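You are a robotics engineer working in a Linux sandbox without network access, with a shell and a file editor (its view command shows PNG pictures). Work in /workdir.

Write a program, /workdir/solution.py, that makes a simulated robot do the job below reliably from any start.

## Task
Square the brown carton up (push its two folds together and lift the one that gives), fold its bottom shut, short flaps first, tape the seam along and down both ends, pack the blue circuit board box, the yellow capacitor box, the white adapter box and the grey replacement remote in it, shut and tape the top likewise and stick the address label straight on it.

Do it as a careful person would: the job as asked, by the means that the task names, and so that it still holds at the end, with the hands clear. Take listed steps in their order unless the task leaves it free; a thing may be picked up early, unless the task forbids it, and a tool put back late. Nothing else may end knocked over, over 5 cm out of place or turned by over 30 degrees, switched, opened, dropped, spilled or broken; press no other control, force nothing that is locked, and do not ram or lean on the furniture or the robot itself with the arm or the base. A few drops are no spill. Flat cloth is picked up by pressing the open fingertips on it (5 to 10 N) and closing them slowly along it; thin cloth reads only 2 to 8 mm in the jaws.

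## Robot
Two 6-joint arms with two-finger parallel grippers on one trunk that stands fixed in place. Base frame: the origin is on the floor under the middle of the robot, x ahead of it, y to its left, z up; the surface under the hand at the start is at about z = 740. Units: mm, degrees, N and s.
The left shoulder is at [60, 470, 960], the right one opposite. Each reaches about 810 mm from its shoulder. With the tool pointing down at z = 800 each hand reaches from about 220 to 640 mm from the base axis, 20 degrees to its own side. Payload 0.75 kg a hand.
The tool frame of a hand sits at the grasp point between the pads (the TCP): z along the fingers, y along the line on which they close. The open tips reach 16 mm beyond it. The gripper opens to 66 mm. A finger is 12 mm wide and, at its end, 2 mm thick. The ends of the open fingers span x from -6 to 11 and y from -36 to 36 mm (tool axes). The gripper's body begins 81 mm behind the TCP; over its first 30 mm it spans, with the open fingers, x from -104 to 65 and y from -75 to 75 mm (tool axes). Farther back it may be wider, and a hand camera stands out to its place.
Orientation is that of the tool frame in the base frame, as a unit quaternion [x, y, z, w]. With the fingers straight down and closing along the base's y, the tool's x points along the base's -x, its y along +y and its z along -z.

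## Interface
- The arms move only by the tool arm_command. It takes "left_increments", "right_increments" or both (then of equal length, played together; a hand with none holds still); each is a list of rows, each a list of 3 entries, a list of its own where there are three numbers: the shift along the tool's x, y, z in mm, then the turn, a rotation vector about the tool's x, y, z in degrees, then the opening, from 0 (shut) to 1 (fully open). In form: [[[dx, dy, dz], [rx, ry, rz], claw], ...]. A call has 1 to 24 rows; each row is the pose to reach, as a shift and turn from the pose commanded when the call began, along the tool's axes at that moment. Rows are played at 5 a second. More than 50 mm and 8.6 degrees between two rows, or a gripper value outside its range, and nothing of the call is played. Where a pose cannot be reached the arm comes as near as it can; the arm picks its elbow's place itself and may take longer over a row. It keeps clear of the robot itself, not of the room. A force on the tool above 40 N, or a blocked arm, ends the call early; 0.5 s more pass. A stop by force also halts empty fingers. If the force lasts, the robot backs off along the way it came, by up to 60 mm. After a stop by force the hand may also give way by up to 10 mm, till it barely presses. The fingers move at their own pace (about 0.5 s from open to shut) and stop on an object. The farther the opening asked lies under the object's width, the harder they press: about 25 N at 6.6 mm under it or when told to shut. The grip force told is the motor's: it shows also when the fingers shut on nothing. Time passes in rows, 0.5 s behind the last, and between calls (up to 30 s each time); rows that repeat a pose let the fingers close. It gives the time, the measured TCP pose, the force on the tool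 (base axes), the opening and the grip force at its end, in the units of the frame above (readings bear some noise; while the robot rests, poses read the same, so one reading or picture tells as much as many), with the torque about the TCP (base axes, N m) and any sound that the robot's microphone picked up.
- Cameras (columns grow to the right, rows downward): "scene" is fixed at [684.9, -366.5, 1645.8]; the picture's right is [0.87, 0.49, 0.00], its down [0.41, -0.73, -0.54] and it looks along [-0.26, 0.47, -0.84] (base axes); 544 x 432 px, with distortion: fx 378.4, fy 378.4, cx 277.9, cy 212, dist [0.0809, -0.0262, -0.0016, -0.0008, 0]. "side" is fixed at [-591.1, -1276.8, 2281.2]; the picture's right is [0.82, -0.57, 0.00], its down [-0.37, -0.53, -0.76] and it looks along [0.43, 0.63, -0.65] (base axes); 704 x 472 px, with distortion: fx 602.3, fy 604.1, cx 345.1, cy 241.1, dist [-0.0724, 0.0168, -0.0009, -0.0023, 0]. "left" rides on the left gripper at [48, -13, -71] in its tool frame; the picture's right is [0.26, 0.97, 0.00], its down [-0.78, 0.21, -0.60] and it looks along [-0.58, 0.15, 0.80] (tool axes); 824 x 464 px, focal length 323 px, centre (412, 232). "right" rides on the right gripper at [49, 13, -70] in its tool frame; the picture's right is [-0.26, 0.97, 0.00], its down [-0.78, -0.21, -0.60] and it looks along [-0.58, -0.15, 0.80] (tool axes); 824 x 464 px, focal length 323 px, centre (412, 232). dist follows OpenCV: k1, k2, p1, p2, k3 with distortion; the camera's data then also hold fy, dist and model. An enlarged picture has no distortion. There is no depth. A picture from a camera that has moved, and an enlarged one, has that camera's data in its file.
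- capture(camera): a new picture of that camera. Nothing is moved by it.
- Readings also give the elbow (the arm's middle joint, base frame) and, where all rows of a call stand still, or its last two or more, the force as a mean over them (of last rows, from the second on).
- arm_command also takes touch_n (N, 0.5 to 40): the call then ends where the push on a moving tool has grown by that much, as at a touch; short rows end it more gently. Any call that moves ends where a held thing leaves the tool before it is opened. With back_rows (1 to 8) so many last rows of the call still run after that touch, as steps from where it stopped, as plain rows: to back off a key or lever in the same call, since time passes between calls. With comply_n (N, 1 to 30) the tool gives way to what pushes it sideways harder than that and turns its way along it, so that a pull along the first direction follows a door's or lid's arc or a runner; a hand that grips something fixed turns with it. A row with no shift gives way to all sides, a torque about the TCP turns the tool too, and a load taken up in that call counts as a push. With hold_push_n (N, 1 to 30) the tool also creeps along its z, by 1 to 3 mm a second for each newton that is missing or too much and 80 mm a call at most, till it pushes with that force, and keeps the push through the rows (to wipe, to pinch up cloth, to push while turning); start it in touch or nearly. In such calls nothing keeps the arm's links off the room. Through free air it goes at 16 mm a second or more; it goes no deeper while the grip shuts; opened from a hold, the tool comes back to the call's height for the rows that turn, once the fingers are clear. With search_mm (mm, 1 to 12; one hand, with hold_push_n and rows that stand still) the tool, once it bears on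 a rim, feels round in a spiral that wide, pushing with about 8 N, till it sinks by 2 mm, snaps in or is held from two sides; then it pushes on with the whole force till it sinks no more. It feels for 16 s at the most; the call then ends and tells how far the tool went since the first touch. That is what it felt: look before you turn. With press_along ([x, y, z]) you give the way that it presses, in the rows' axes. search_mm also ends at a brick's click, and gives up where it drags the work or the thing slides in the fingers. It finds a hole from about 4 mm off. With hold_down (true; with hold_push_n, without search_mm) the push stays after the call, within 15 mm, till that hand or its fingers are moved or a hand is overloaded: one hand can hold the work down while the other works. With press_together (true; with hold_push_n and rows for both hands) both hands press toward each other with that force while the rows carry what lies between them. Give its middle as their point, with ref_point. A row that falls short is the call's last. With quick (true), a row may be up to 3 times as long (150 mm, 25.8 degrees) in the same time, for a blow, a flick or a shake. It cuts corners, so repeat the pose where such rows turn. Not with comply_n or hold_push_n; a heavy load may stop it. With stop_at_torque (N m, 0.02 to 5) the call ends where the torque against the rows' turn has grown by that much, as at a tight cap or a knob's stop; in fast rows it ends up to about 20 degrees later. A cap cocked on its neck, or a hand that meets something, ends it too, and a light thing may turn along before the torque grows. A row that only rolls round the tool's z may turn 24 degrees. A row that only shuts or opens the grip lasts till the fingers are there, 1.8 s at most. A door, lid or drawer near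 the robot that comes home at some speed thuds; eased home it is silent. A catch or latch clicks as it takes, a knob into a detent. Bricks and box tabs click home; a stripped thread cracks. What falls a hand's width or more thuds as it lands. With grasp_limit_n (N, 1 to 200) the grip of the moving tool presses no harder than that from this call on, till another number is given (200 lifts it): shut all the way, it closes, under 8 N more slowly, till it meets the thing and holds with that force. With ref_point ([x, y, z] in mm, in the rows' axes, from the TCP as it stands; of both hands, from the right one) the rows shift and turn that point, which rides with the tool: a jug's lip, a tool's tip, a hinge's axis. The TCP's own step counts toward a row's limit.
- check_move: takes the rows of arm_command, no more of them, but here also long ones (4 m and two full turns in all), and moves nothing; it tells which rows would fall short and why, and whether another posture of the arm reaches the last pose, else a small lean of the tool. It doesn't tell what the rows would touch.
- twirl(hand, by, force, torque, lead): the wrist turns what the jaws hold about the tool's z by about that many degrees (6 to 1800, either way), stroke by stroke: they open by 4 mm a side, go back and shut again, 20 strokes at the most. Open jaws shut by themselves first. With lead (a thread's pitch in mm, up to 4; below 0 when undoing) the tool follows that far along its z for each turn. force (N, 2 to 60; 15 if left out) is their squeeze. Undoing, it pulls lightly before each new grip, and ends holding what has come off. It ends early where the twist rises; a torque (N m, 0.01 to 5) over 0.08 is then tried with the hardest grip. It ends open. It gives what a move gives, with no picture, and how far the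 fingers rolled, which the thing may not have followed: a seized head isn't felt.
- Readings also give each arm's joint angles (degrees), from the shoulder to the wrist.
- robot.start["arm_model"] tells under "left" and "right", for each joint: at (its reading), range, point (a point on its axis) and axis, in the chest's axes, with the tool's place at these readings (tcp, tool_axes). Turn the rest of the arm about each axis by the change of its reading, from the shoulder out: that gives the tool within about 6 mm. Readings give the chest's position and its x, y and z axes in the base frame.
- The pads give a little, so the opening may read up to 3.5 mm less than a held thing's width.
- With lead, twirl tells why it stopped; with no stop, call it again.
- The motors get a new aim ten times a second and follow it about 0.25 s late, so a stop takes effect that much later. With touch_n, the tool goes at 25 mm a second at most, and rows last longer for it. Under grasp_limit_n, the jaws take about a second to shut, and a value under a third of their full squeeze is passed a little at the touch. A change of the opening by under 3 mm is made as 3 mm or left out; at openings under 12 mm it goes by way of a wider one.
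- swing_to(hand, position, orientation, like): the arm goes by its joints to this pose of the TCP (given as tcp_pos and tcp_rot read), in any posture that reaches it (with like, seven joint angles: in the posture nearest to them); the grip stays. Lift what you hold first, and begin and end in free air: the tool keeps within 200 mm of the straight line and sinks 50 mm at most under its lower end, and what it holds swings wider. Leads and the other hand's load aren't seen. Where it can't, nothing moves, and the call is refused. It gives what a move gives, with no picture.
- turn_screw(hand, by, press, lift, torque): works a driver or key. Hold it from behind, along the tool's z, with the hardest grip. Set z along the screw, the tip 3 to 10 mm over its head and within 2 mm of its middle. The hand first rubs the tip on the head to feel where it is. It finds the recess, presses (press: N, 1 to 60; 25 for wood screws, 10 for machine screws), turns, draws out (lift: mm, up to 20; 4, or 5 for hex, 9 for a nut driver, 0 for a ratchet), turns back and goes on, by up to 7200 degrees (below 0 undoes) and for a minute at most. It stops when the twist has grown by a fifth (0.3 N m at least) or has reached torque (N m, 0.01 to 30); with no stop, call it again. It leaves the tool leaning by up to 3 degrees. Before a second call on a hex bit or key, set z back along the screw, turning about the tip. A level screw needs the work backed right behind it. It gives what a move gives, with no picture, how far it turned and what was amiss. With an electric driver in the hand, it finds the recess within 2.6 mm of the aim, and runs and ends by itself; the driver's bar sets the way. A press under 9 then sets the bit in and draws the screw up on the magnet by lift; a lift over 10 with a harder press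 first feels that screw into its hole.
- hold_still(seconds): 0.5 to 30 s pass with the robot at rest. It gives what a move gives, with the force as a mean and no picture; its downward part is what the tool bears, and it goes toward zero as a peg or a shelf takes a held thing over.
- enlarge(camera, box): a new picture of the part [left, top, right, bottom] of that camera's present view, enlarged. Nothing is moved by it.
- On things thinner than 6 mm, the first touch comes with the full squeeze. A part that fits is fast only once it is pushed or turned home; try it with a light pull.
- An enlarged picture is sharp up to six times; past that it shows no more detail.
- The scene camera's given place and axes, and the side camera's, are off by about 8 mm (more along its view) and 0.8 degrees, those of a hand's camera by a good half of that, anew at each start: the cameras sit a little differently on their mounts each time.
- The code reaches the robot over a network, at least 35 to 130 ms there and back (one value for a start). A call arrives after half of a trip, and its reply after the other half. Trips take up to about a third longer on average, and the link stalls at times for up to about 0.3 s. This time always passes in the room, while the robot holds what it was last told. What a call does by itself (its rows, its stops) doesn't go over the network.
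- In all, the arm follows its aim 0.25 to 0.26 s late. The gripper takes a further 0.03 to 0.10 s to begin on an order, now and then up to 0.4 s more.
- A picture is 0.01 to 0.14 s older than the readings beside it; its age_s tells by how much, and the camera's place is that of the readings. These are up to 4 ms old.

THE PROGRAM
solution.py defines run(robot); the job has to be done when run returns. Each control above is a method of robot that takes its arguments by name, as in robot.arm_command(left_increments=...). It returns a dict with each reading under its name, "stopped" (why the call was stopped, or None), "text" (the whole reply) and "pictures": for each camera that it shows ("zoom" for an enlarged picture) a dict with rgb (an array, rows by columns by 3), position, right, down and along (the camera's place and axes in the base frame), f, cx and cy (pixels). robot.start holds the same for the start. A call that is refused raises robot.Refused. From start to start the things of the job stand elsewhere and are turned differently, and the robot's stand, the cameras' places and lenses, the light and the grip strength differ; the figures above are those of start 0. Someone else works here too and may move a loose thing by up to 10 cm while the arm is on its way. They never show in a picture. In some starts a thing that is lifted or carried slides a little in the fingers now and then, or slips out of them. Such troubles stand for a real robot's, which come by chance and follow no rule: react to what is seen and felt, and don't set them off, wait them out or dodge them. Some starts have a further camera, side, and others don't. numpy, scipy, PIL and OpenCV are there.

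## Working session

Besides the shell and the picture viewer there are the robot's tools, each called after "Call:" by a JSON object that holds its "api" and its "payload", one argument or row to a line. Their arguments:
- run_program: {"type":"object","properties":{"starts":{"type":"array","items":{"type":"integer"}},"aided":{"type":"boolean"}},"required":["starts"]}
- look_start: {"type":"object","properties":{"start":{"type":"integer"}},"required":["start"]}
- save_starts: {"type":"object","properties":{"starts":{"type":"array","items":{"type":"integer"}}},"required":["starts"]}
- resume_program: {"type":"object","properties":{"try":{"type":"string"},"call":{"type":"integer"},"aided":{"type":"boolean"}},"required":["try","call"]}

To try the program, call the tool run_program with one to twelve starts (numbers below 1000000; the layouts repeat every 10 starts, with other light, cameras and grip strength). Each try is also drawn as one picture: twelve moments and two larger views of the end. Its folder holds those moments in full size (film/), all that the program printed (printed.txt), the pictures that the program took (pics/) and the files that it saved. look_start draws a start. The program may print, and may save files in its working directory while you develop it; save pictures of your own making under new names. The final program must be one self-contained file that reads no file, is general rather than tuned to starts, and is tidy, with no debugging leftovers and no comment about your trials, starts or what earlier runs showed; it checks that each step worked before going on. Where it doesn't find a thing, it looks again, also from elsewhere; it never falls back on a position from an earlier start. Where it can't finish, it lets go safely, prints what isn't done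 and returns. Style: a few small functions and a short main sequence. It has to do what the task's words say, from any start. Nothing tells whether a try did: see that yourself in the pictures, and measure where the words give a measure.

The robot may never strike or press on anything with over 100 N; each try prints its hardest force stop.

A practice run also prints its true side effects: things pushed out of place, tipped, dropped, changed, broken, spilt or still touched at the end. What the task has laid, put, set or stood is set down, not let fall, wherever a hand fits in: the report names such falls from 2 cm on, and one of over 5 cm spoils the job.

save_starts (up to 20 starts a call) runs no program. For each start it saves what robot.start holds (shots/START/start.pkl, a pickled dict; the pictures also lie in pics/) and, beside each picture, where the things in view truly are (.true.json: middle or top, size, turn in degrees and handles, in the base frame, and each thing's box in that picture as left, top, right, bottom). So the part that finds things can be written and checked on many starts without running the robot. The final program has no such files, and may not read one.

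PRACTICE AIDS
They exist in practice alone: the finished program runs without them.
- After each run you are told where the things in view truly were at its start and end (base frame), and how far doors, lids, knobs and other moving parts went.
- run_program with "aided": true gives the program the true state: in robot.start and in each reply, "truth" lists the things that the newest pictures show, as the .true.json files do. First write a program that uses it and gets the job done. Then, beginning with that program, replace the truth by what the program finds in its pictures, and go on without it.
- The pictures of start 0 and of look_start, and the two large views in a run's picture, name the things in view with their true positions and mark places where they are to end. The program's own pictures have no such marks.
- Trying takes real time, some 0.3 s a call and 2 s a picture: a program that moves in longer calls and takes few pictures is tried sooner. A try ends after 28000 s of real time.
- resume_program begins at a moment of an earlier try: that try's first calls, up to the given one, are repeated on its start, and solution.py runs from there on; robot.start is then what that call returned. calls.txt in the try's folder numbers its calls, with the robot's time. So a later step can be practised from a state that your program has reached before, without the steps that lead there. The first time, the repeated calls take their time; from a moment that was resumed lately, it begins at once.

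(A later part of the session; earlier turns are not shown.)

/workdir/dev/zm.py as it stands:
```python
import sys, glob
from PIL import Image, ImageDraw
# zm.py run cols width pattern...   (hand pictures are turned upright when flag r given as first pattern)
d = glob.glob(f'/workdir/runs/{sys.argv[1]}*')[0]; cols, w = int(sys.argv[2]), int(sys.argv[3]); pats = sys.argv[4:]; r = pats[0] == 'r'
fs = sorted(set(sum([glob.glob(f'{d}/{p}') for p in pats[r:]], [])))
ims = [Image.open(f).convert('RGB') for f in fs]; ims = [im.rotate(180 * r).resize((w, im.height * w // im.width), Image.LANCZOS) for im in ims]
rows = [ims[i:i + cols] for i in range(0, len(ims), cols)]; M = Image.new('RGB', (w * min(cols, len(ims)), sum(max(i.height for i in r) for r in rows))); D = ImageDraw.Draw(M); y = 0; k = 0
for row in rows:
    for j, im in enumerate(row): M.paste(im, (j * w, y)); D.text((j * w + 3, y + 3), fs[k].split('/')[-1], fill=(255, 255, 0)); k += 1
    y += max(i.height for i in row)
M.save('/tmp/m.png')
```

Call:
{"api": "resume_program", "payload": {
  "try": "022_start3",
  "call": 65,
  "aided": true
}}

```text
start 3: the program ran to its end; ended at 114 s after 25 calls; force stops 0; side effects: so carton right is still touched; so carton back is still touched; so carton left is still touched; so gun is still touched; picture: runs/023_start3/film.png
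truly, at the start (base frame, mm): brown carton middle [421.0, 206.0, 742.0], turned -83.0 degrees; blue circuit board box middle [353.0, 543.0, 753.0], turned 30.0 degrees; brown carton inside top [376.0, 201.0, 818.0], turned -83.0 degrees; yellow capacitor box middle [340.0, 414.0, 755.0], turned -103.0 degrees; white adapter box middle [496.0, 416.0, 757.0], turned -49.0 degrees; grey replacement remote middle [451.0, -303.0, 749.0], turned -15.0 degrees; address label middle [614.0, 496.0, 815.0], turned -73.0 degrees; brown carton back bottom flap middle [350.0, 47.0, 751.0], turned to 0.0 degrees (shut 90.0, open 0.0); brown carton back wall middle [438.0, 58.0, 751.0], turned to 178.0 degrees (shut 90.0, open 0.0); brown carton right wall middle [442.0, 23.0, 744.0], turned to 2.0 degrees (shut 90.0, open 0.0); brown carton front bottom flap middle [332.0, 196.0, 742.0], turned to 0.0 degrees (shut 90.0, open 0.0); brown carton left bottom flap middle [332.0, 231.0, 748.0], turned to 0.0 degrees (shut 90.0, open 0.0); red tape gun middle [466.0, -152.0, 769.0], turned 0.0 degrees; brown carton back top flap middle [526.0, 68.0, 751.0], turned to 0.0 degrees (shut 90.0, open 0.0); brown carton left wall middle [417.0, 241.0, 748.0], turned to 2.0 degrees (shut 90.0, open 0.0); brown carton front top flap middle [509.0, 217.0, 742.0], turned to 0.0 degrees (shut 90.0, open 0.0)
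truly, at the end (base frame, mm): brown carton middle [429.0, 114.0, 867.0], turned -94.0 degrees; blue circuit board box middle [353.0, 543.0, 753.0], turned 30.0 degrees; brown carton inside top [504.0, 109.0, 915.0], turned -94.0 degrees; yellow capacitor box middle [340.0, 414.0, 755.0], turned -103.0 degrees; white adapter box middle [496.0, 416.0, 757.0], turned -49.0 degrees; grey replacement remote middle [451.0, -303.0, 749.0], turned -15.0 degrees; address label middle [614.0, 496.0, 815.0], turned -73.0 degrees; brown carton right wall middle [442.0, -69.0, 867.0], turned to 18.9 degrees (shut 90.0, open 0.0); brown carton left wall middle [460.0, 152.0, 869.0], turned to 18.9 degrees (shut 90.0, open 0.0); brown carton back wall middle [472.0, -31.0, 868.0], turned to 161.1 degrees (shut 90.0, open 0.0); brown carton right bottom flap middle [438.0, -69.0, 952.0], turned to 0.0 degrees (shut 90.0, open 0.0); brown carton left bottom flap middle [456.0, 151.0, 954.0], turned to 0.6 degrees (shut 90.0, open 0.0); brown carton left top flap middle [464.0, 153.0, 784.0], turned to -1.4 degrees (shut 90.0, open 0.0); brown carton right top flap middle [444.0, -68.0, 782.0], turned to -1.4 degrees (shut 90.0, open 0.0); brown carton back bottom flap middle [468.0, -31.0, 957.0], turned to 0.8 degrees (shut 90.0, open 0.0); brown carton front bottom flap middle [425.0, 114.0, 956.0], turned to 0.1 degrees (shut 90.0, open 0.0)
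truly, parts that move: brown carton back bottom flap turns from 90 (shut) to 0 (open) degrees: 0 at the start, -10 to 1.2 on the way, 0.8 at the end; brown carton back wall turns from 90 (shut) to 0 (open) degrees: 178 at the start, 93.7 to 178 on the way, 161.1 at the end; brown carton right wall turns from 90 (shut) to 0 (open) degrees: 2 at the start, 2 to 86.3 on the way, 18.9 at the end; brown carton front bottom flap turns from 90 (shut) to 0 (open) degrees: 0 at the start, 0 to 0.1 on the way, 0.1 at the end; brown carton left bottom flap turns from 90 (shut) to 0 (open) degrees: 0 at the start, 0 to 0.6 on the way, 0.6 at the end; brown carton back top flap turns from 90 (shut) to 0 (open) degrees: 0 at the start, 0 to 0.4 on the way, 0.4 at the end; brown carton left wall turns from 90 (shut) to 0 (open) degrees: 2 at the start, 2 to 86.3 on the way, 18.9 at the end; brown carton front top flap turns from 90 (shut) to 0 (open) degrees: 0 at the start, 0 to 2.3 on the way, 0.8 at the end
c C[344, 179, 866] y-103 t90 bbf=1 btf=0 bw=150 fbf=0 lbf=0 lw=30 rbf=0 rtf=1 rw=30
in C[338, 178, 866] y-100 t90 bbf=1 bw=150 fbf=0 lbf=1 ltf=-1 lw=30 rbf=0 rtf=1 rw=30
a60 82.5 l p=[405.3 226.3 872.1] e=[0.2 1.6 0.1] r=[ 0.5 -0.2 -0.2] F=[-7.  2.  4.] w=36.0 | r p=[400.3 -66.9 872. ] e=[-0.6  0.3  0. ] r=[-0.3 -0.1  0.1] F=[-7. -3.  3.] w=35.7
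a60 C[380, 157, 867] y-100 t91 bw=150 fbf=0 ftf=1 lbf=1 ltf=-1 lw=30 rbf=0 rtf=1 rw=30
a90 84.9 l p=[442.1 183.5 872.3] e=[0.2 2.4 0.3] r=[ 0.2 -0.1 -0. ] F=[-7.  6.  4.] w=36.3 | r p=[439.6 -84.4 872.5] e=[ 1.5 -3.3  0.5] r=[-0.2 -0.2 -0.1] F=[-8. -4.  3.] w=36.0
a90 C[420, 116, 868] y-97 t91 bbf=1 bw=152 fbf=0 lbf=1 ltf=-1 lw=28 rbf=0 rtf=1 rw=28
a120 87.4 l p=[446.1 159.9 872.8] e=[4.6 7.  0.8] r=[ 0.1 -0.1  0.6] F=[-6. 10.  4.] w=36.0 | r p=[444.1 -59.3 872.3] e=[ 5.6 -6.4  0.3] r=[-0.3 -0.5 -0.7] F=[ -6. -10.   4.] w=36.3
a120 C[430, 117, 867] y-92 t90 bbf=1 bw=162 fbf=0 lbf=1 ltf=-1 lw=18 rbf=0 rtf=0 rw=18
a143 89.8 l p=[465.3 159.1 871.9] e=[24.2 31.7 -0.1] r=[ 0.5 -0.1  4.1] F=[-7. 36.  5.] w=36.3 | r p=[468.  -58.3 871.3] e=[ 29.1 -30.9  -0.7] r=[-0.7  0.2 -4.3] F=[ -8. -36.   7.] w=36.9
a143 C[452, 116, 866] y-89 t90 bbf=1 bw=168 fbf=0 lbf=1 ltf=-1 lw=12 rbf=0 rtf=-3 rw=12
STOP 92.5 stopped in row 7 (right hand): the held thing left the tool; the commanded pose is now the measured one
sq C[429, 114, 868] y-94 t88 bbf=1 bw=161 fbf=0 lbf=1 ltf=-1 lw=19 rbf=0 rtf=-1 rw=19
(array([448.3,  41.5,   0. ]), array([0.1, 1. , 0. ]), array([ 0.3, -1. ,  0. ]), 18.9)
sq2 C[429, 114, 867] y-94 t88 bbf=1 bw=161 fbf=0 lbf=1 ltf=-1 lw=19 rbf=0 rtf=-1 rw=19
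(array([448.3,  41.5,   0. ]), array([0.1, 1. , 0. ]), array([ 0.3, -1. ,  0. ]), 18.9)
```

```bash
cd /workdir/dev; python3 zm.py 023 3 420 '*_scene.png'
```

```text
(no output)
```

View /tmp/m.png

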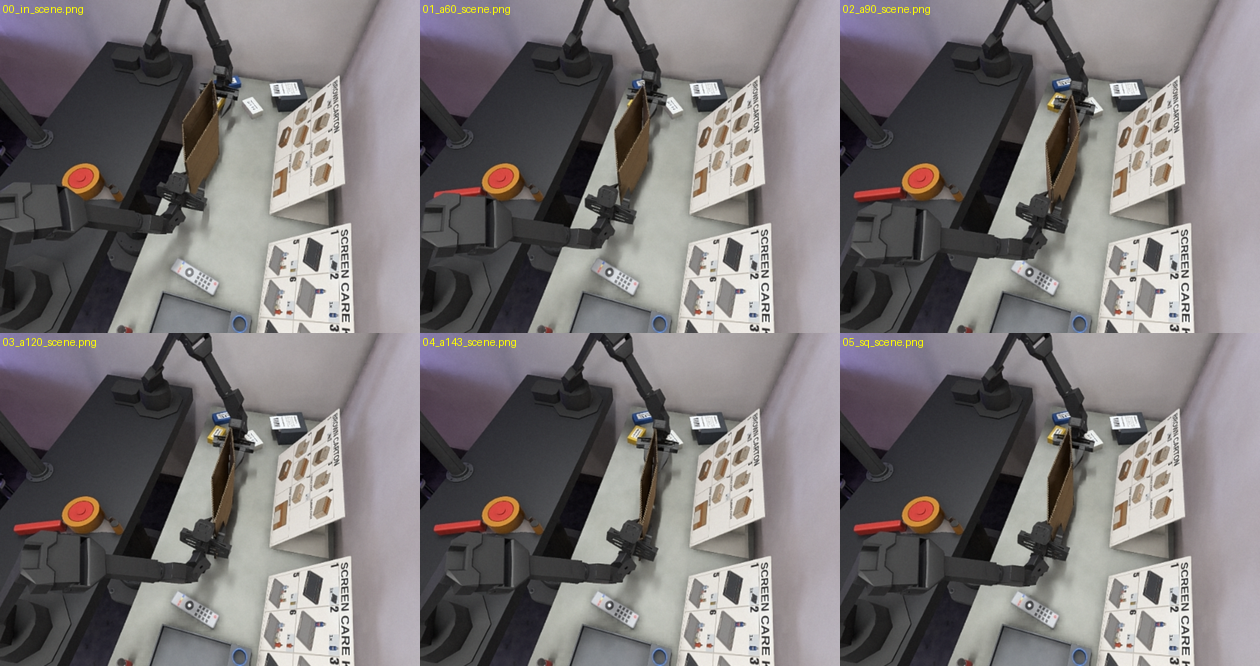

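```bash
cd /workdir; ls; ls dev; cat dev/lib.py
```

```text
__pycache__
dev
pics
runs
shots
solution.py
start0
ana1.py
ana2.py
dry.py
e1.py
e2.py
e3.py
e4.py
e5.py
e6.py
g1.py
g2.py
g3.py
g4.py
lay.py
lib.py
lib1.py
mk.py
mk.sh
mont.py
s1.py
s2.py
steps.py
vis.py
zm.py
import numpy as np, json, cv2, pickle
from scipy.spatial.transform import Rotation as Rot
from PIL import Image
np.set_printoptions(precision=1, suppress=True, linewidth=200)
A = lambda *v: np.array(v if len(v) > 1 else v[0], float)
def unit(v):
    v = np.asarray(v, float); return v / np.linalg.norm(v)
def rot(axis, deg): return Rot.from_rotvec(unit(axis) * np.radians(deg)).as_matrix()
X, Y, Z = np.eye(3)
def frame(z, x=None, y=None):
    z = unit(z)
    if x is not None:
        y = unit(np.cross(z, x)); x = np.cross(y, z)
    else:
        x = unit(np.cross(y, z)); y = np.cross(z, x)
    return np.column_stack([x, y, z])
DOWN = frame(-Z, x=-X)
def rv(R): return np.degrees(Rot.from_matrix(R).as_rotvec())
def mat(v): return Rot.from_rotvec(np.radians(v)).as_matrix()
SH = {'left': A(60, 470, 960), 'right': A(60, -470, 960)}
LO = A(-175, -104, 2, -175, -105, -175); HI = A(175, 70, 178, 175, 126, 175)
UP = np.hypot(60, 300); OFF = np.degrees(np.arctan2(60, 300))
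def fk(h, q):
    s = 1 if h == 'right' else -1
    R1 = rot(Z, s * q[0]); R2 = R1 @ rot(Y, q[1]); e = SH[h] + R2 @ A(60, 0, 300)
    R3 = R2 @ rot(Y, q[2]); w = e + R3 @ A(0, 0, 300)
    R = R3 @ rot(Z, s * q[3]) @ rot(Y, q[4]) @ rot(Z, s * q[5])
    return w + R[:, 2] * 200, R, e, w
def ik(h, p, R):
    s = 1 if h == 'right' else -1
    w = p - R[:, 2] * 200 - SH[h]
    d = np.linalg.norm(w); r = np.hypot(w[0], w[1])
    if d > UP + 299.5: return []
    q1 = np.degrees(np.arctan2(w[1], w[0]))
    a = np.degrees(np.arccos((UP**2 + d*d - 300**2) / (2 * UP * d)))
    b = np.degrees(np.arccos((UP**2 + 300**2 - d*d) / (2 * UP * 300)))
    q2 = np.degrees(np.arctan2(r, w[2])) - a - OFF; q3 = 180 - b + OFF
    M = (rot(Z, q1) @ rot(Y, q2 + q3)).T @ R
    out = []
    for f in (1, -1):
        q5 = f * np.degrees(np.arccos(np.clip(M[2, 2], -1, 1)))
        q4 = np.degrees(np.arctan2(f * M[1, 2], f * M[0, 2])); q6 = np.degrees(np.arctan2(f * M[2, 1], -f * M[2, 0]))
        out.append(A(s * q1, q2, q3, s * q4, q5, s * q6))
    return out
def margin(q): return min((q - LO).min(), (HI - q).min())
RESUME = None
def near(h, p, R, q0):
    c = [q for q in ik(h, A(p), R) if margin(q) > 0]
    return min(c, key=lambda q: np.abs(q - q0).sum()) if c else None
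def slack(h, q):
    p, R, e, w = fk(h, q); rad = unit((w - SH[h]) * [1, 1, 0]); g = A((e - SH[h]) @ rad, (w - e) @ rad, (p - w) @ rad) / 300
    return A(0, 0.15 + g @ [0.98, 0.7, 0.38], 0.28, 0, 0, 0), A(0.16, max(0.4, 0.6 + g @ [0.36, 0.29, 0]), 0.42, 0.17, 0.24, 0.17)
class Arm:
    def __init__(s, h, r):
        s.h = h; s.claw = min(1, r[h + '_width'] / 66); s.load = np.zeros(3); s.sync(r)
    def sync(s, r):
        h = s.h; s.p = A(r[h + '_tcp_pos']); s.R = Rot.from_quat(r[h + '_tcp_rot']).as_matrix(); s.sent = (s.p, s.R)
        s.q = A(r[h + '_joint angles'])[[0, 1, 3, 4, 5, 6]]; s.side = np.zeros(6); s.trim = np.zeros(6); s.F = np.zeros(3)
    def order(s, p, R, claw, F):
        q = near(s.h, p, R, s.q)
        if q is None: raise Exception(f'UNREACHABLE {s.h} {p} z={R[:, 2]} {ik(s.h, A(p), R)}')
        if np.abs(q - s.q).max() > 45: print('JUMP', s.h, s.q, q)
        s.side = np.clip(s.side + (q - s.q) / 0.15, -1, 1); s.p, s.R, s.q, s.claw, s.F = p, R, q, claw, F
        sag, fric = slack(s.h, q)
        return (*fk(s.h, q - sag + 0.9 * fric * s.side + s.trim + jac(s.h, q)[:3].T @ (F + s.load) / KQ)[:2], claw)
def W(p=None, R=None, claw=None, F=None): return (p, R, claw, F)
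class Bot:
    def __init__(s, robot):
        s.r = robot; s.last = robot.start; s.n = 0; s.truth = {}; s.log = []
        s.arm = {h: Arm(h, s.last) for h in SH}; s.note(robot.start); s.mem = {}
        if RESUME:
            st = pickle.loads(RESUME)
            for h in SH: s.arm[h].__dict__.update(st[h])
            s.mem = st.get('mem', {})
        s.L, s.R = s.arm['left'], s.arm['right']
    def note(s, r):
        for t in r.get('truth') or []: s.truth[t['name']] = t
    def keep(s): s.log.append(dict(t=s.last['time_s'], state=pickle.dumps({**{h: a.__dict__ for h, a in s.arm.items()}, 'mem': s.mem}), r={k: v for k, v in s.last.items() if k not in ('pictures', 'text', 'truth')}))
    def pose(s, h): return A(s.last[h + '_tcp_pos']), Rot.from_quat(s.last[h + '_tcp_rot']).as_matrix()
    def q(s, h): return A(s.last[h + '_joint angles'])[[0, 1, 3, 4, 5, 6]]
    def move(s, left=None, right=None, step=30, turn=6, **kw):
        """ways of the two hands are matched one by one"""
        ways = {h: w for h, w in (('left', left), ('right', right)) if w}; rows = {h: [] for h in ways}
        for i in range(max(map(len, ways.values()))):
            legs = {}
            for h, w in ways.items():
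                a = s.arm[h]; w = (*w[i], None, None, None) if i < len(w) else (None,) * 4
                p, R, c, F = [d if v is None else v for v, d in zip(w, (a.p, a.R, a.claw, a.F if w[0] is None else np.zeros(3)))]
                legs[h] = (a.p, A(p) - a.p, a.R, rv(a.R.T @ R), c, a.F, A(F) - a.F)
            n = int(max(np.ceil(max(np.linalg.norm(l[1]) / step, np.linalg.norm(l[3]) / turn, np.linalg.norm(l[6]) / 4, 0.1) - 1e-6) for l in legs.values()))
            for k in np.arange(1, n + 1) / n:
                new = {h: s.arm[h].order(p + d * k, R @ mat(v * k), c, F + G * k) for h, (p, d, R, v, c, F, G) in legs.items()}
                old = {h: rows[h][-1] if rows[h] else s.arm[h].sent for h in ways}
                m = int(max(np.ceil(max(np.linalg.norm(new[h][0] - old[h][0]) / 49, np.linalg.norm(rv(old[h][1].T @ new[h][1])) / 8.5, 0.1)) for h in ways))
                for h in ways:
                    (p, R), (p1, R1, c) = old[h][:2], new[h]
                    rows[h] += [(p + (p1 - p) * j / m, R @ mat(rv(R.T @ R1) * j / m), c) for j in range(1, m + 1)]
        for i in range(0, len(rows[h]), 24):
            args = {}
            for h in ways:
                p0, R0 = s.arm[h].sent; part = rows[h][i:i + 24]; s.arm[h].sent = part[-1][:2]
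                args[h + '_increments'] = [[(R0.T @ (p - p0)).tolist(), rv(R0.T @ R).tolist(), float(c)] for p, R, c in part]
            s.last = s.r.arm_command(**args, **kw); s.note(s.last)
            if s.last['stopped']:
                print('STOP', s.last['time_s'], s.last['stopped'][:150])
                for a in s.arm.values(): a.sync(s.last)
                break
        s.keep()
        return not s.last['stopped']
    def go(s, h, *ways, **kw): return s.move(**{h: ways}, **kw)
    def settle(s, *hs, tol=2.0, n=2):
        for _ in range(n):
            off = [h for h in hs if np.linalg.norm(s.pose(h)[0] - s.arm[h].p) > tol]
            for h in off:
                a = s.arm[h]; e = a.q - s.q(h); big = np.abs(e) > 0.1; same = np.sign(e) * a.side > 0.5
                a.trim = a.trim + np.where(big, e * np.where(same, 1, 0.3), 0); a.side = np.where(big, np.sign(e), a.side)
            if off: s.move(**{h: [W()] for h in off})
    def swing(s, h, p, R, flip=0):
        a = s.arm[h]; q = ik(h, A(p), R)[flip]
        s.last = s.r.swing_to(hand=h, position=list(map(float, p)), orientation=Rot.from_matrix(R).as_quat().tolist(), like=np.insert(q, 2, 0).tolist())
        a.sync(s.last); a.p, a.R, a.q, a.sent = A(p), R, q, (A(p), R); s.keep()
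    def snap(s, name, cam='scene', box=None):
        r = s.r.capture(camera=cam) if box is None else s.r.enlarge(camera=cam, box=[int(v) for v in box])
        s.note(r); p = r['pictures']['zoom' if box else cam]
        Image.fromarray(p['rgb']).save(f'{s.n:02d}_{name}.png'); s.n += 1
        return p
    def zoom(s, name, P, r=60, cam='scene'):
        c = s.r.capture(camera=cam)['pictures'][cam]; d = A(P) - c['position']; z = d @ c['along']; H, Wd = c['rgb'].shape[:2]
        u = np.clip(c['cx'] + c['f'] * (d @ c['right']) / z, r, Wd - r); v = np.clip(c['cy'] + c['f'] * (d @ c['down']) / z, r * .75, H - r * .75)
        return s.snap(name, cam, [u - r, v - r * .75, u + r, v + r * .75])
    def done(s): pickle.dump(s.log, open('log.pkl', 'wb'))
    def st(s, tag, cams=('scene',), save=True):
        s.truth = {}
        for c in cams: s.snap(tag + '_' + c, c) if save else s.note(s.r.capture(camera=c))
        T = s.truth; o = [tag]
        for n, t in T.items():
            if n == 'brown carton': o.append(f"C{t['centre']} y{t['yaw']} t{t['tilt']}")
        o += [''.join(w[0] for w in n.split()[2:]) + f"={t['now']:.0f}" for n, t in sorted(T.items()) if 'now' in t and 'carton' in n]
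        print(' '.join(o).replace('.0', ''))
    def br(s, tag, *hs):
        print(tag, s.last['time_s'], ' | '.join(f"{h[0]} p={s.pose(h)[0]} e={s.pose(h)[0] - s.arm[h].p} r={rv(s.pose(h)[1] @ s.arm[h].R.T)} F={A(s.last[h + '_force']).round()} w={s.last[h + '_width']}" for h in hs or SH))
def tilt(d, deg, flip=False):
    """tool pointing down, leaning deg toward the horizontal direction d; camera side behind"""
    z = unit(d) * np.sin(np.radians(deg)) - Z * np.cos(np.radians(deg))
    return frame(z, x=(unit(d) if flip else -unit(d)) * np.cos(np.radians(deg)) + (Z if flip else -Z) * np.sin(np.radians(deg)))
def look_pose(h, target, along, dist, xhint):
    """tool pose whose camera looks at target"""
    sg = 1 if h == 'left' else -1
    cam = A(48, -13 * sg, -71); ca = unit(A(-0.58, 0.15 * sg, 0.80))
    R = frame(along, x=xhint) @ frame(ca, x=X).T
    return A(target) - unit(along) * dist - R @ cam, R
def jac(h, q):
    p0, R0 = fk(h, q)[:2]; J = np.zeros((6, 6))
    for i in range(6):
        d = q.copy(); d[i] += 0.01; p, R = fk(h, d)[:2]
        J[:3, i] = (p - p0) / 1000 / np.radians(0.01); J[3:, i] = rv(R @ R0.T) / 0.01
    return J
KQ = A(2.7, 4.6, 4.0, 1.3, 4.0, 0.25)
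```

```bash
cd /workdir/dev; cat steps.py; cat e6.py; cat mk.py; cat dry.py; cat zm.py
```

```text
def fake(b, name, **kw):
    if type(b.r).__name__ == 'Fake':
        for t in b.r.r['truth']:
            if t['name'] == name: t.update(kw)
GRIP_R = rot(Y, -38) @ rot(Z, 180) @ DOWN; GRIP_P = A(-195, 31, -4)
def gun_at(O, G, F=None, Rg=GRIP_R): return W(O + G @ GRIP_P, G @ Rg, None, F)
def GG(az, be): return rot(Z, az - 90) @ np.column_stack([-Z, X, -Y]) @ rot(Z, be)
def gun(b, tag):
    b.truth = {}
    for c in ('left', 'right', 'scene'): b.note(b.r.capture(camera=c))
    t = b.truth.get('red tape gun'); p, R = b.pose('right')
    if t: print(tag, t['centre'], t['yaw'], t['tilt'], t['foot_top_z'], 'tool c', R.T @ (A(t['centre']) - p), 'F', A(b.last['right_force']), 'w', b.last['right_width'], [v for n, v in b.truth.items() if 'tape' in n and 'gun' not in n])
def take_gun(b, O, yaw):
    p, R = gun_at(O, rot(Z, yaw))[:2]
    b.swing('right', p - R[:, 2] * 60 + Z * 80, R); b.go('right', W(p - R[:, 2] * 10 + Z * 50, claw=0.8), W(p), step=15); b.go('right', W(claw=0)); b.R.load = Z * 5
PARK = A(165, -135, 862); PARK_YAW = 25
def park_gun(b):
    b.st('s', ('scene', 'right'), False); t = b.truth['red tape gun']
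    G = rot(Z, t['yaw']); O = A(t['centre']) - G @ A(-141.5, 50.5, 0); b.mem['gun'] = (O, t['yaw'])
    take_gun(b, O, t['yaw'])
    b.go('right', gun_at(O + Z * 30, G), step=8); b.go('right', gun_at(O + Z * 160, G), step=20); gun(b, 'lift')
    G = rot(Z, PARK_YAW); b.go('right', gun_at(PARK + Z * 60, G), step=25); gun(b, 'over')
    b.R.load = Z * 0; b.go('right', gun_at(PARK - Z * 2, G, -Z * 3), step=6); gun(b, 'down')
    b.go('right', W(claw=0.8)); b.go('right', W(b.R.p + Z * 100), step=20); gun(b, 'parked')
    b.swing('right', A(330, -230, 950), tilt(Y, 6))
def carton(b):
    b.st('c', ('scene', 'left', 'right'), False); t = b.truth['brown carton']; c = A(t['centre']); c[2] = 740
    return c, rot(Z, t['yaw'] + 180) @ X
def drag(b):
    c, u = carton(b); R = tilt(-u, 10)
    b.swing('left', c + Z * 130, R); b.go('left', W(c + Z * 40, claw=1)); b.go('left', W(c + Z * 24, F=-Z * 12), step=8)
    b.go('left', W(A(445, 130, 764), tilt(-Y, 10), F=-Z * 12), step=15, turn=3); b.go('left', W(A(445, 130, 770)), W(A(445, 240, 880)))
    fake(b, 'brown carton', centre=[445, 130, 742], yaw=-90)
TIP = A(-6, 0, 16)
def open_carton(b):
    c, u = carton(b)
    def lp(t, back, F): R = tilt(-u, t); return W(c + u * (110 + back) + Z * 12 * np.sin(np.radians(t)) - R @ TIP, R, 0.8, F)
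    def rp(t, at, F): R = tilt(u, t); return W(at - R @ TIP, R, 0.8, F)
    f = c - u * 260 + Z * 1; up = lambda w, z: W(w[0] + Z * z, w[1], w[2])
    l, r = lp(15, 10, -Z * 4), rp(6, f - u * 10, -Z * 4)
    b.move([up(l, 60), up(l, 15)], [up(r, 60), up(r, 15)]); b.move([l], [r], step=6); b.br('dn')
    b.move([lp(15, 0, -u * 20 - Z * 3)], [rp(6, f, u * 20 - Z * 2)], step=4); b.br('push')
    b.go('right', rp(6, f + Z * 45 + u * 5, u * 20), step=5); b.br('lift'); b.st('lift', ('scene', 'right'), False)
    L, R = [], []
    for a in range(21, 88, 3):
        P = np.interp(a, (20, 45), (12, 4)); r = np.radians(a); at = c - u * 110 + 150 * (-u * np.cos(r) + Z * np.sin(r)) - Z * 10 + Z * 3
        L.append(lp(np.interp(a, (20, 75), (15, 38)), 0, -u * P - Z * 3)); R.append(rp(6 + 0.45 * (a - 18), at, u * P))
    b.move(L, R); b.br('up'); b.st('up', ('scene', 'right'), False)
    b.move([W(L[-1][0], L[-1][1], 0.8, -Z * 2)], [W(w[0], w[1]) for w in R[::-1][:-4]])
    b.move([W(b.L.p + u * 15 + Z * 10), W(b.L.p + u * 30 + Z * 150)], [W(b.R.p - u * 40), W(b.R.p - u * 90 + Z * 120)]); b.st('rel', ('scene', 'right'))
def stand_up(b):
    fake(b, 'brown carton left wall', now=38)
    c, u = carton(b); v = np.cross(u, Z); a = np.radians(b.truth['brown carton left wall']['now']); h = 150 * np.sin(a)
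    g = c - u * 150 * np.cos(a) + u * 55 - v * 95 + Z * (h + 3)
    def hand(u, pitch): v = np.cross(u, Z); return frame(v * np.cos(np.radians(pitch)) - Z * np.sin(np.radians(pitch)), x=u)
    R = hand(u, 20); b.swing('left', g - v * 70 + Z * 100, R); b.go('left', W(g - v * 60 + Z * 22, claw=1), W(g + Z * 5), step=15); b.go('left', W(claw=0)); b.br('pinch', 'left'); b.st('pinch', ('scene', 'left'))
    u1 = rot(Z, 75) @ X; v1 = np.cross(u1, Z); g1 = A(370, 110, 740) + u1 * (55 - 75 * np.cos(a)) + v1 * h / 2; ways = []
    for th in range(10, 91, 10):
        k = th / 90; r = np.radians(th); p = g + (g1 - g) * k; p[2] = 740 + 224 * np.sin(r) + h * np.cos(r) + 8
        ways.append(W(p, hand(unit(u + (u1 - u) * k), 20 + th * 70 / 90)))
    b.go('left', *ways); b.st('hang'); b.go('left', W(g1 + Z * 220), step=4); b.st('set'); b.go('left', W(claw=0.8)); b.go('left', W(g1 + Z * 300)); b.st('stood', ('scene', 'left')); print(b.truth['brown carton'], b.truth['brown carton left wall'])
def standing(b, tag='c', save=False):
    """centre, u (right->left), w (front->back), angle of the standing carton"""
    b.st(tag, ('scene', 'left', 'right'), save); t = b.truth['brown carton']; u = rot(Z, t['yaw'] + 180) @ X
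    a = next((180 - v['now'] if 'back' in n else v['now']) for n, v in b.truth.items() if n.endswith('wall')); n = np.cross(u, Z) * np.sign(t['centre'][2] - 830)
    w = -u * np.cos(np.radians(a)) + n * np.sin(np.radians(a)); c = A(t['centre']) + w * 75; c[2] = 0
    return c, u, w, a
def diag(a): return np.sqrt(220**2 + 150**2 + 2 * 220 * 150 * np.cos(np.radians(a)))
def squeeze(b, to=143):
    fake(b, 'brown carton', centre=[342, 179, 866], yaw=-103); fake(b, 'brown carton left wall', now=31); fake(b, 'brown carton back wall', now=149); fake(b, 'brown carton right wall', now=31)
    c, u, w, a0 = standing(b); d = unit(220 * u - 150 * w); H = 18
    def ends(c, d, a, back=0):
        r = diag(a) / 2 - H / np.tan(np.radians(a / 2)) + 16 + back
        return [W(c + d * s * r + Z * 872, tilt(-d * s, 75), 2 * H / 66) for s in (1, -1)]
    l, r = ends(c, d, a0, 80); b.go('left', W(b.L.p + A(0, 200, 0)))
    b.swing('left', l[0] + Z * 60, l[1]); b.swing('right', r[0] + Z * 30, r[1]); b.move([W(l[0], l[1], 1)], [W(r[0], r[1], 1)])
    l, r = ends(c, d, a0, 15); b.move([W(l[0], l[1], 0.9)], [W(r[0], r[1], 0.9)], step=15); b.st('in')
    c1 = A(440, 50, 0)
    for lo, hi in ((a0, 60), (60, 90), (90, 120), (120, to)):
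        L, R = zip(*[ends(c + (c1 - c) * np.clip((a - a0) / (90 - a0), 0, 1), d, a) for a in np.linspace(lo, hi, 9)[1:]])
        b.move(L, R); b.br(f'a{hi}'); b.st(f'a{hi}')
    L, R = zip(*[ends(c1, d, a) for a in np.linspace(to, 80, 12)[1:]], ends(c1, d, 80, 50)); b.move(L, R); print(standing(b, 'sq', True))
    b.r.hold_still(seconds=20); print(standing(b, 'sq2'))
def main(b):
    squeeze(b)
#!/usr/bin/env python3
"""mk.py exp.py [run_prefix call]  (call: number, or t=SECONDS for the last call at that time)"""
import sys, pickle, glob, py_compile, os
os.chdir('/workdir/dev')
src = open('lib.py').read()
if len(sys.argv) > 2:
    d = glob.glob(f'/workdir/runs/{sys.argv[2]}*')[0]
    calls = [l.split() for l in open(d + '/calls.txt') if l[0].isdigit()]
    a = sys.argv[3] if len(sys.argv) > 3 else calls[-1][0]
    n = int([c for c in calls if float(c[1]) <= float(a[2:]) + 0.051][-1][0]) if a.startswith('t=') else int(a)
    t = float([c for c in calls if int(c[0]) == n][0][1])
    e = [e for e in pickle.load(open(d + '/log.pkl', 'rb')) if e['t'] <= t + 0.051][-1]; print('resume', os.path.basename(d), n, t, e['t'])
    src = src.replace('RESUME = None', 'RESUME = ' + repr(e['state']))
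open('../solution.py', 'w').write(src + open('steps.py').read() + open(sys.argv[1]).read() + '''
def run(robot):
    b = Bot(robot)
    try: main(b)
    except Exception:
        import traceback; print(traceback.format_exc()[-600:])
    b.done()
'''); py_compile.compile('../solution.py', doraise=True)
#!/usr/bin/env python3
"""dry.py [start]: run ../solution.py on an ideal fake robot; prints reach / singularity trouble"""
import sys, os, pickle, json, glob, io, contextlib
os.makedirs('/tmp/dry', exist_ok=True); os.chdir('/tmp/dry')
S = {}; exec(open('/workdir/solution.py').read(), S); globals().update({k: v for k, v in S.items() if k[0] != '_'})
n = sys.argv[1] if len(sys.argv) > 1 else '3'
class Fake:
    Refused = Exception
    def __init__(s):
        s.start = pickle.load(open(f'/workdir/shots/{n}/start.pkl', 'rb')); T = {}
        for f in glob.glob(f'/workdir/shots/{n}/pics/*.true.json'):
            for t in json.load(open(f))['things']: T[t['name']] = t
        s.start['truth'] = list(T.values()); s.r = dict(s.start); s.k = 0
        s.q = {h: A(s.r[h + '_joint angles'])[[0, 1, 3, 4, 5, 6]] for h in SH}
        s.P = {h: (A(s.r[h + '_tcp_pos']), Rot.from_quat(s.r[h + '_tcp_rot']).as_matrix()) for h in SH}
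        if RESUME:
            st = pickle.loads(RESUME); s.q = {h: st[h]['q'] for h in SH}; s.P = {h: st[h]['sent'] for h in SH}
    def out(s):
        for h in SH:
            q = s.q[h] + slack(h, s.q[h])[0]; p, R = fk(h, q)[:2]
            s.r.update({h + '_tcp_pos': p, h + '_tcp_rot': Rot.from_matrix(R).as_quat(), h + '_joint angles': np.insert(q, 2, 0)})
        s.r['stopped'] = None; s.r['text'] = ''; s.r['pictures'] = {**s.start['pictures'], 'zoom': s.start['pictures']['scene']}; return dict(s.r)
    def arm_command(s, **kw):
        s.k += 1
        for h in SH:
            rows = kw.get(h + '_increments')
            if not rows: continue
            p0, R0 = s.P[h]; D = []; Q = []
            for d, v, c in rows:
                s.P[h] = (p0 + R0 @ A(d), R0 @ mat(A(v))); q = near(h, *s.P[h], s.q[h])
                if q is None: print('  !! unreachable', h, s.P[h][0]); continue
                s.q[h] = q; Q.append(q); D.append(np.linalg.norm(fk(h, q)[3] - SH[h]))
            Q = A(Q)
            if max(D) > 575 or np.abs(Q[:, 4]).min() < 15 or min(map(margin, Q)) < 6:
                print(f'  !! call {s.k} {h} to {s.P[h][0]} reach {max(D):.0f} j5min {np.abs(Q[:, 4]).min():.0f} margin {min(map(margin, Q)):.0f} q {Q[-1].round()}')
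        s.r['time_s'] = round(s.r['time_s'] + len(rows or [1]) * .2 + .6, 1); return s.out()
    def swing_to(s, hand, position, orientation, like):
        s.k += 1; s.P[hand] = (A(position), Rot.from_quat(orientation).as_matrix()); s.q[hand] = A(like)[[0, 1, 3, 4, 5, 6]]; return s.out()
    def capture(s, **kw): return s.out()
    enlarge = hold_still = capture
buf = io.StringIO()
with contextlib.redirect_stdout(buf): f = Fake(); S['run'](f)
L = buf.getvalue().split('\n'); bad = [i for i, l in enumerate(L) if any(k in l for k in ('!!', 'JUMP', 'Error', 'Exception', 'line '))]
print('\n'.join(L[i][:220] for i in bad[:25])); print('dry done', f.k, 'calls', f.r['time_s'], 's')
import sys, glob
from PIL import Image, ImageDraw
# zm.py run cols width pattern...   (hand pictures are turned upright when flag r given as first pattern)
d = glob.glob(f'/workdir/runs/{sys.argv[1]}*')[0]; cols, w = int(sys.argv[2]), int(sys.argv[3]); pats = sys.argv[4:]; r = pats[0] == 'r'
fs = sorted(set(sum([glob.glob(f'{d}/{p}') for p in pats[r:]], [])))
ims = [Image.open(f).convert('RGB') for f in fs]; ims = [im.rotate(180 * r).resize((w, im.height * w // im.width), Image.LANCZOS) for im in ims]
rows = [ims[i:i + cols] for i in range(0, len(ims), cols)]; M = Image.new('RGB', (w * min(cols, len(ims)), sum(max(i.height for i in r) for r in rows))); D = ImageDraw.Draw(M); y = 0; k = 0
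for row in rows:
    for j, im in enumerate(row): M.paste(im, (j * w, y)); D.text((j * w + 3, y + 3), fs[k].split('/')[-1], fill=(255, 255, 0)); k += 1
    y += max(i.height for i in row)
M.save('/tmp/m.png')
```

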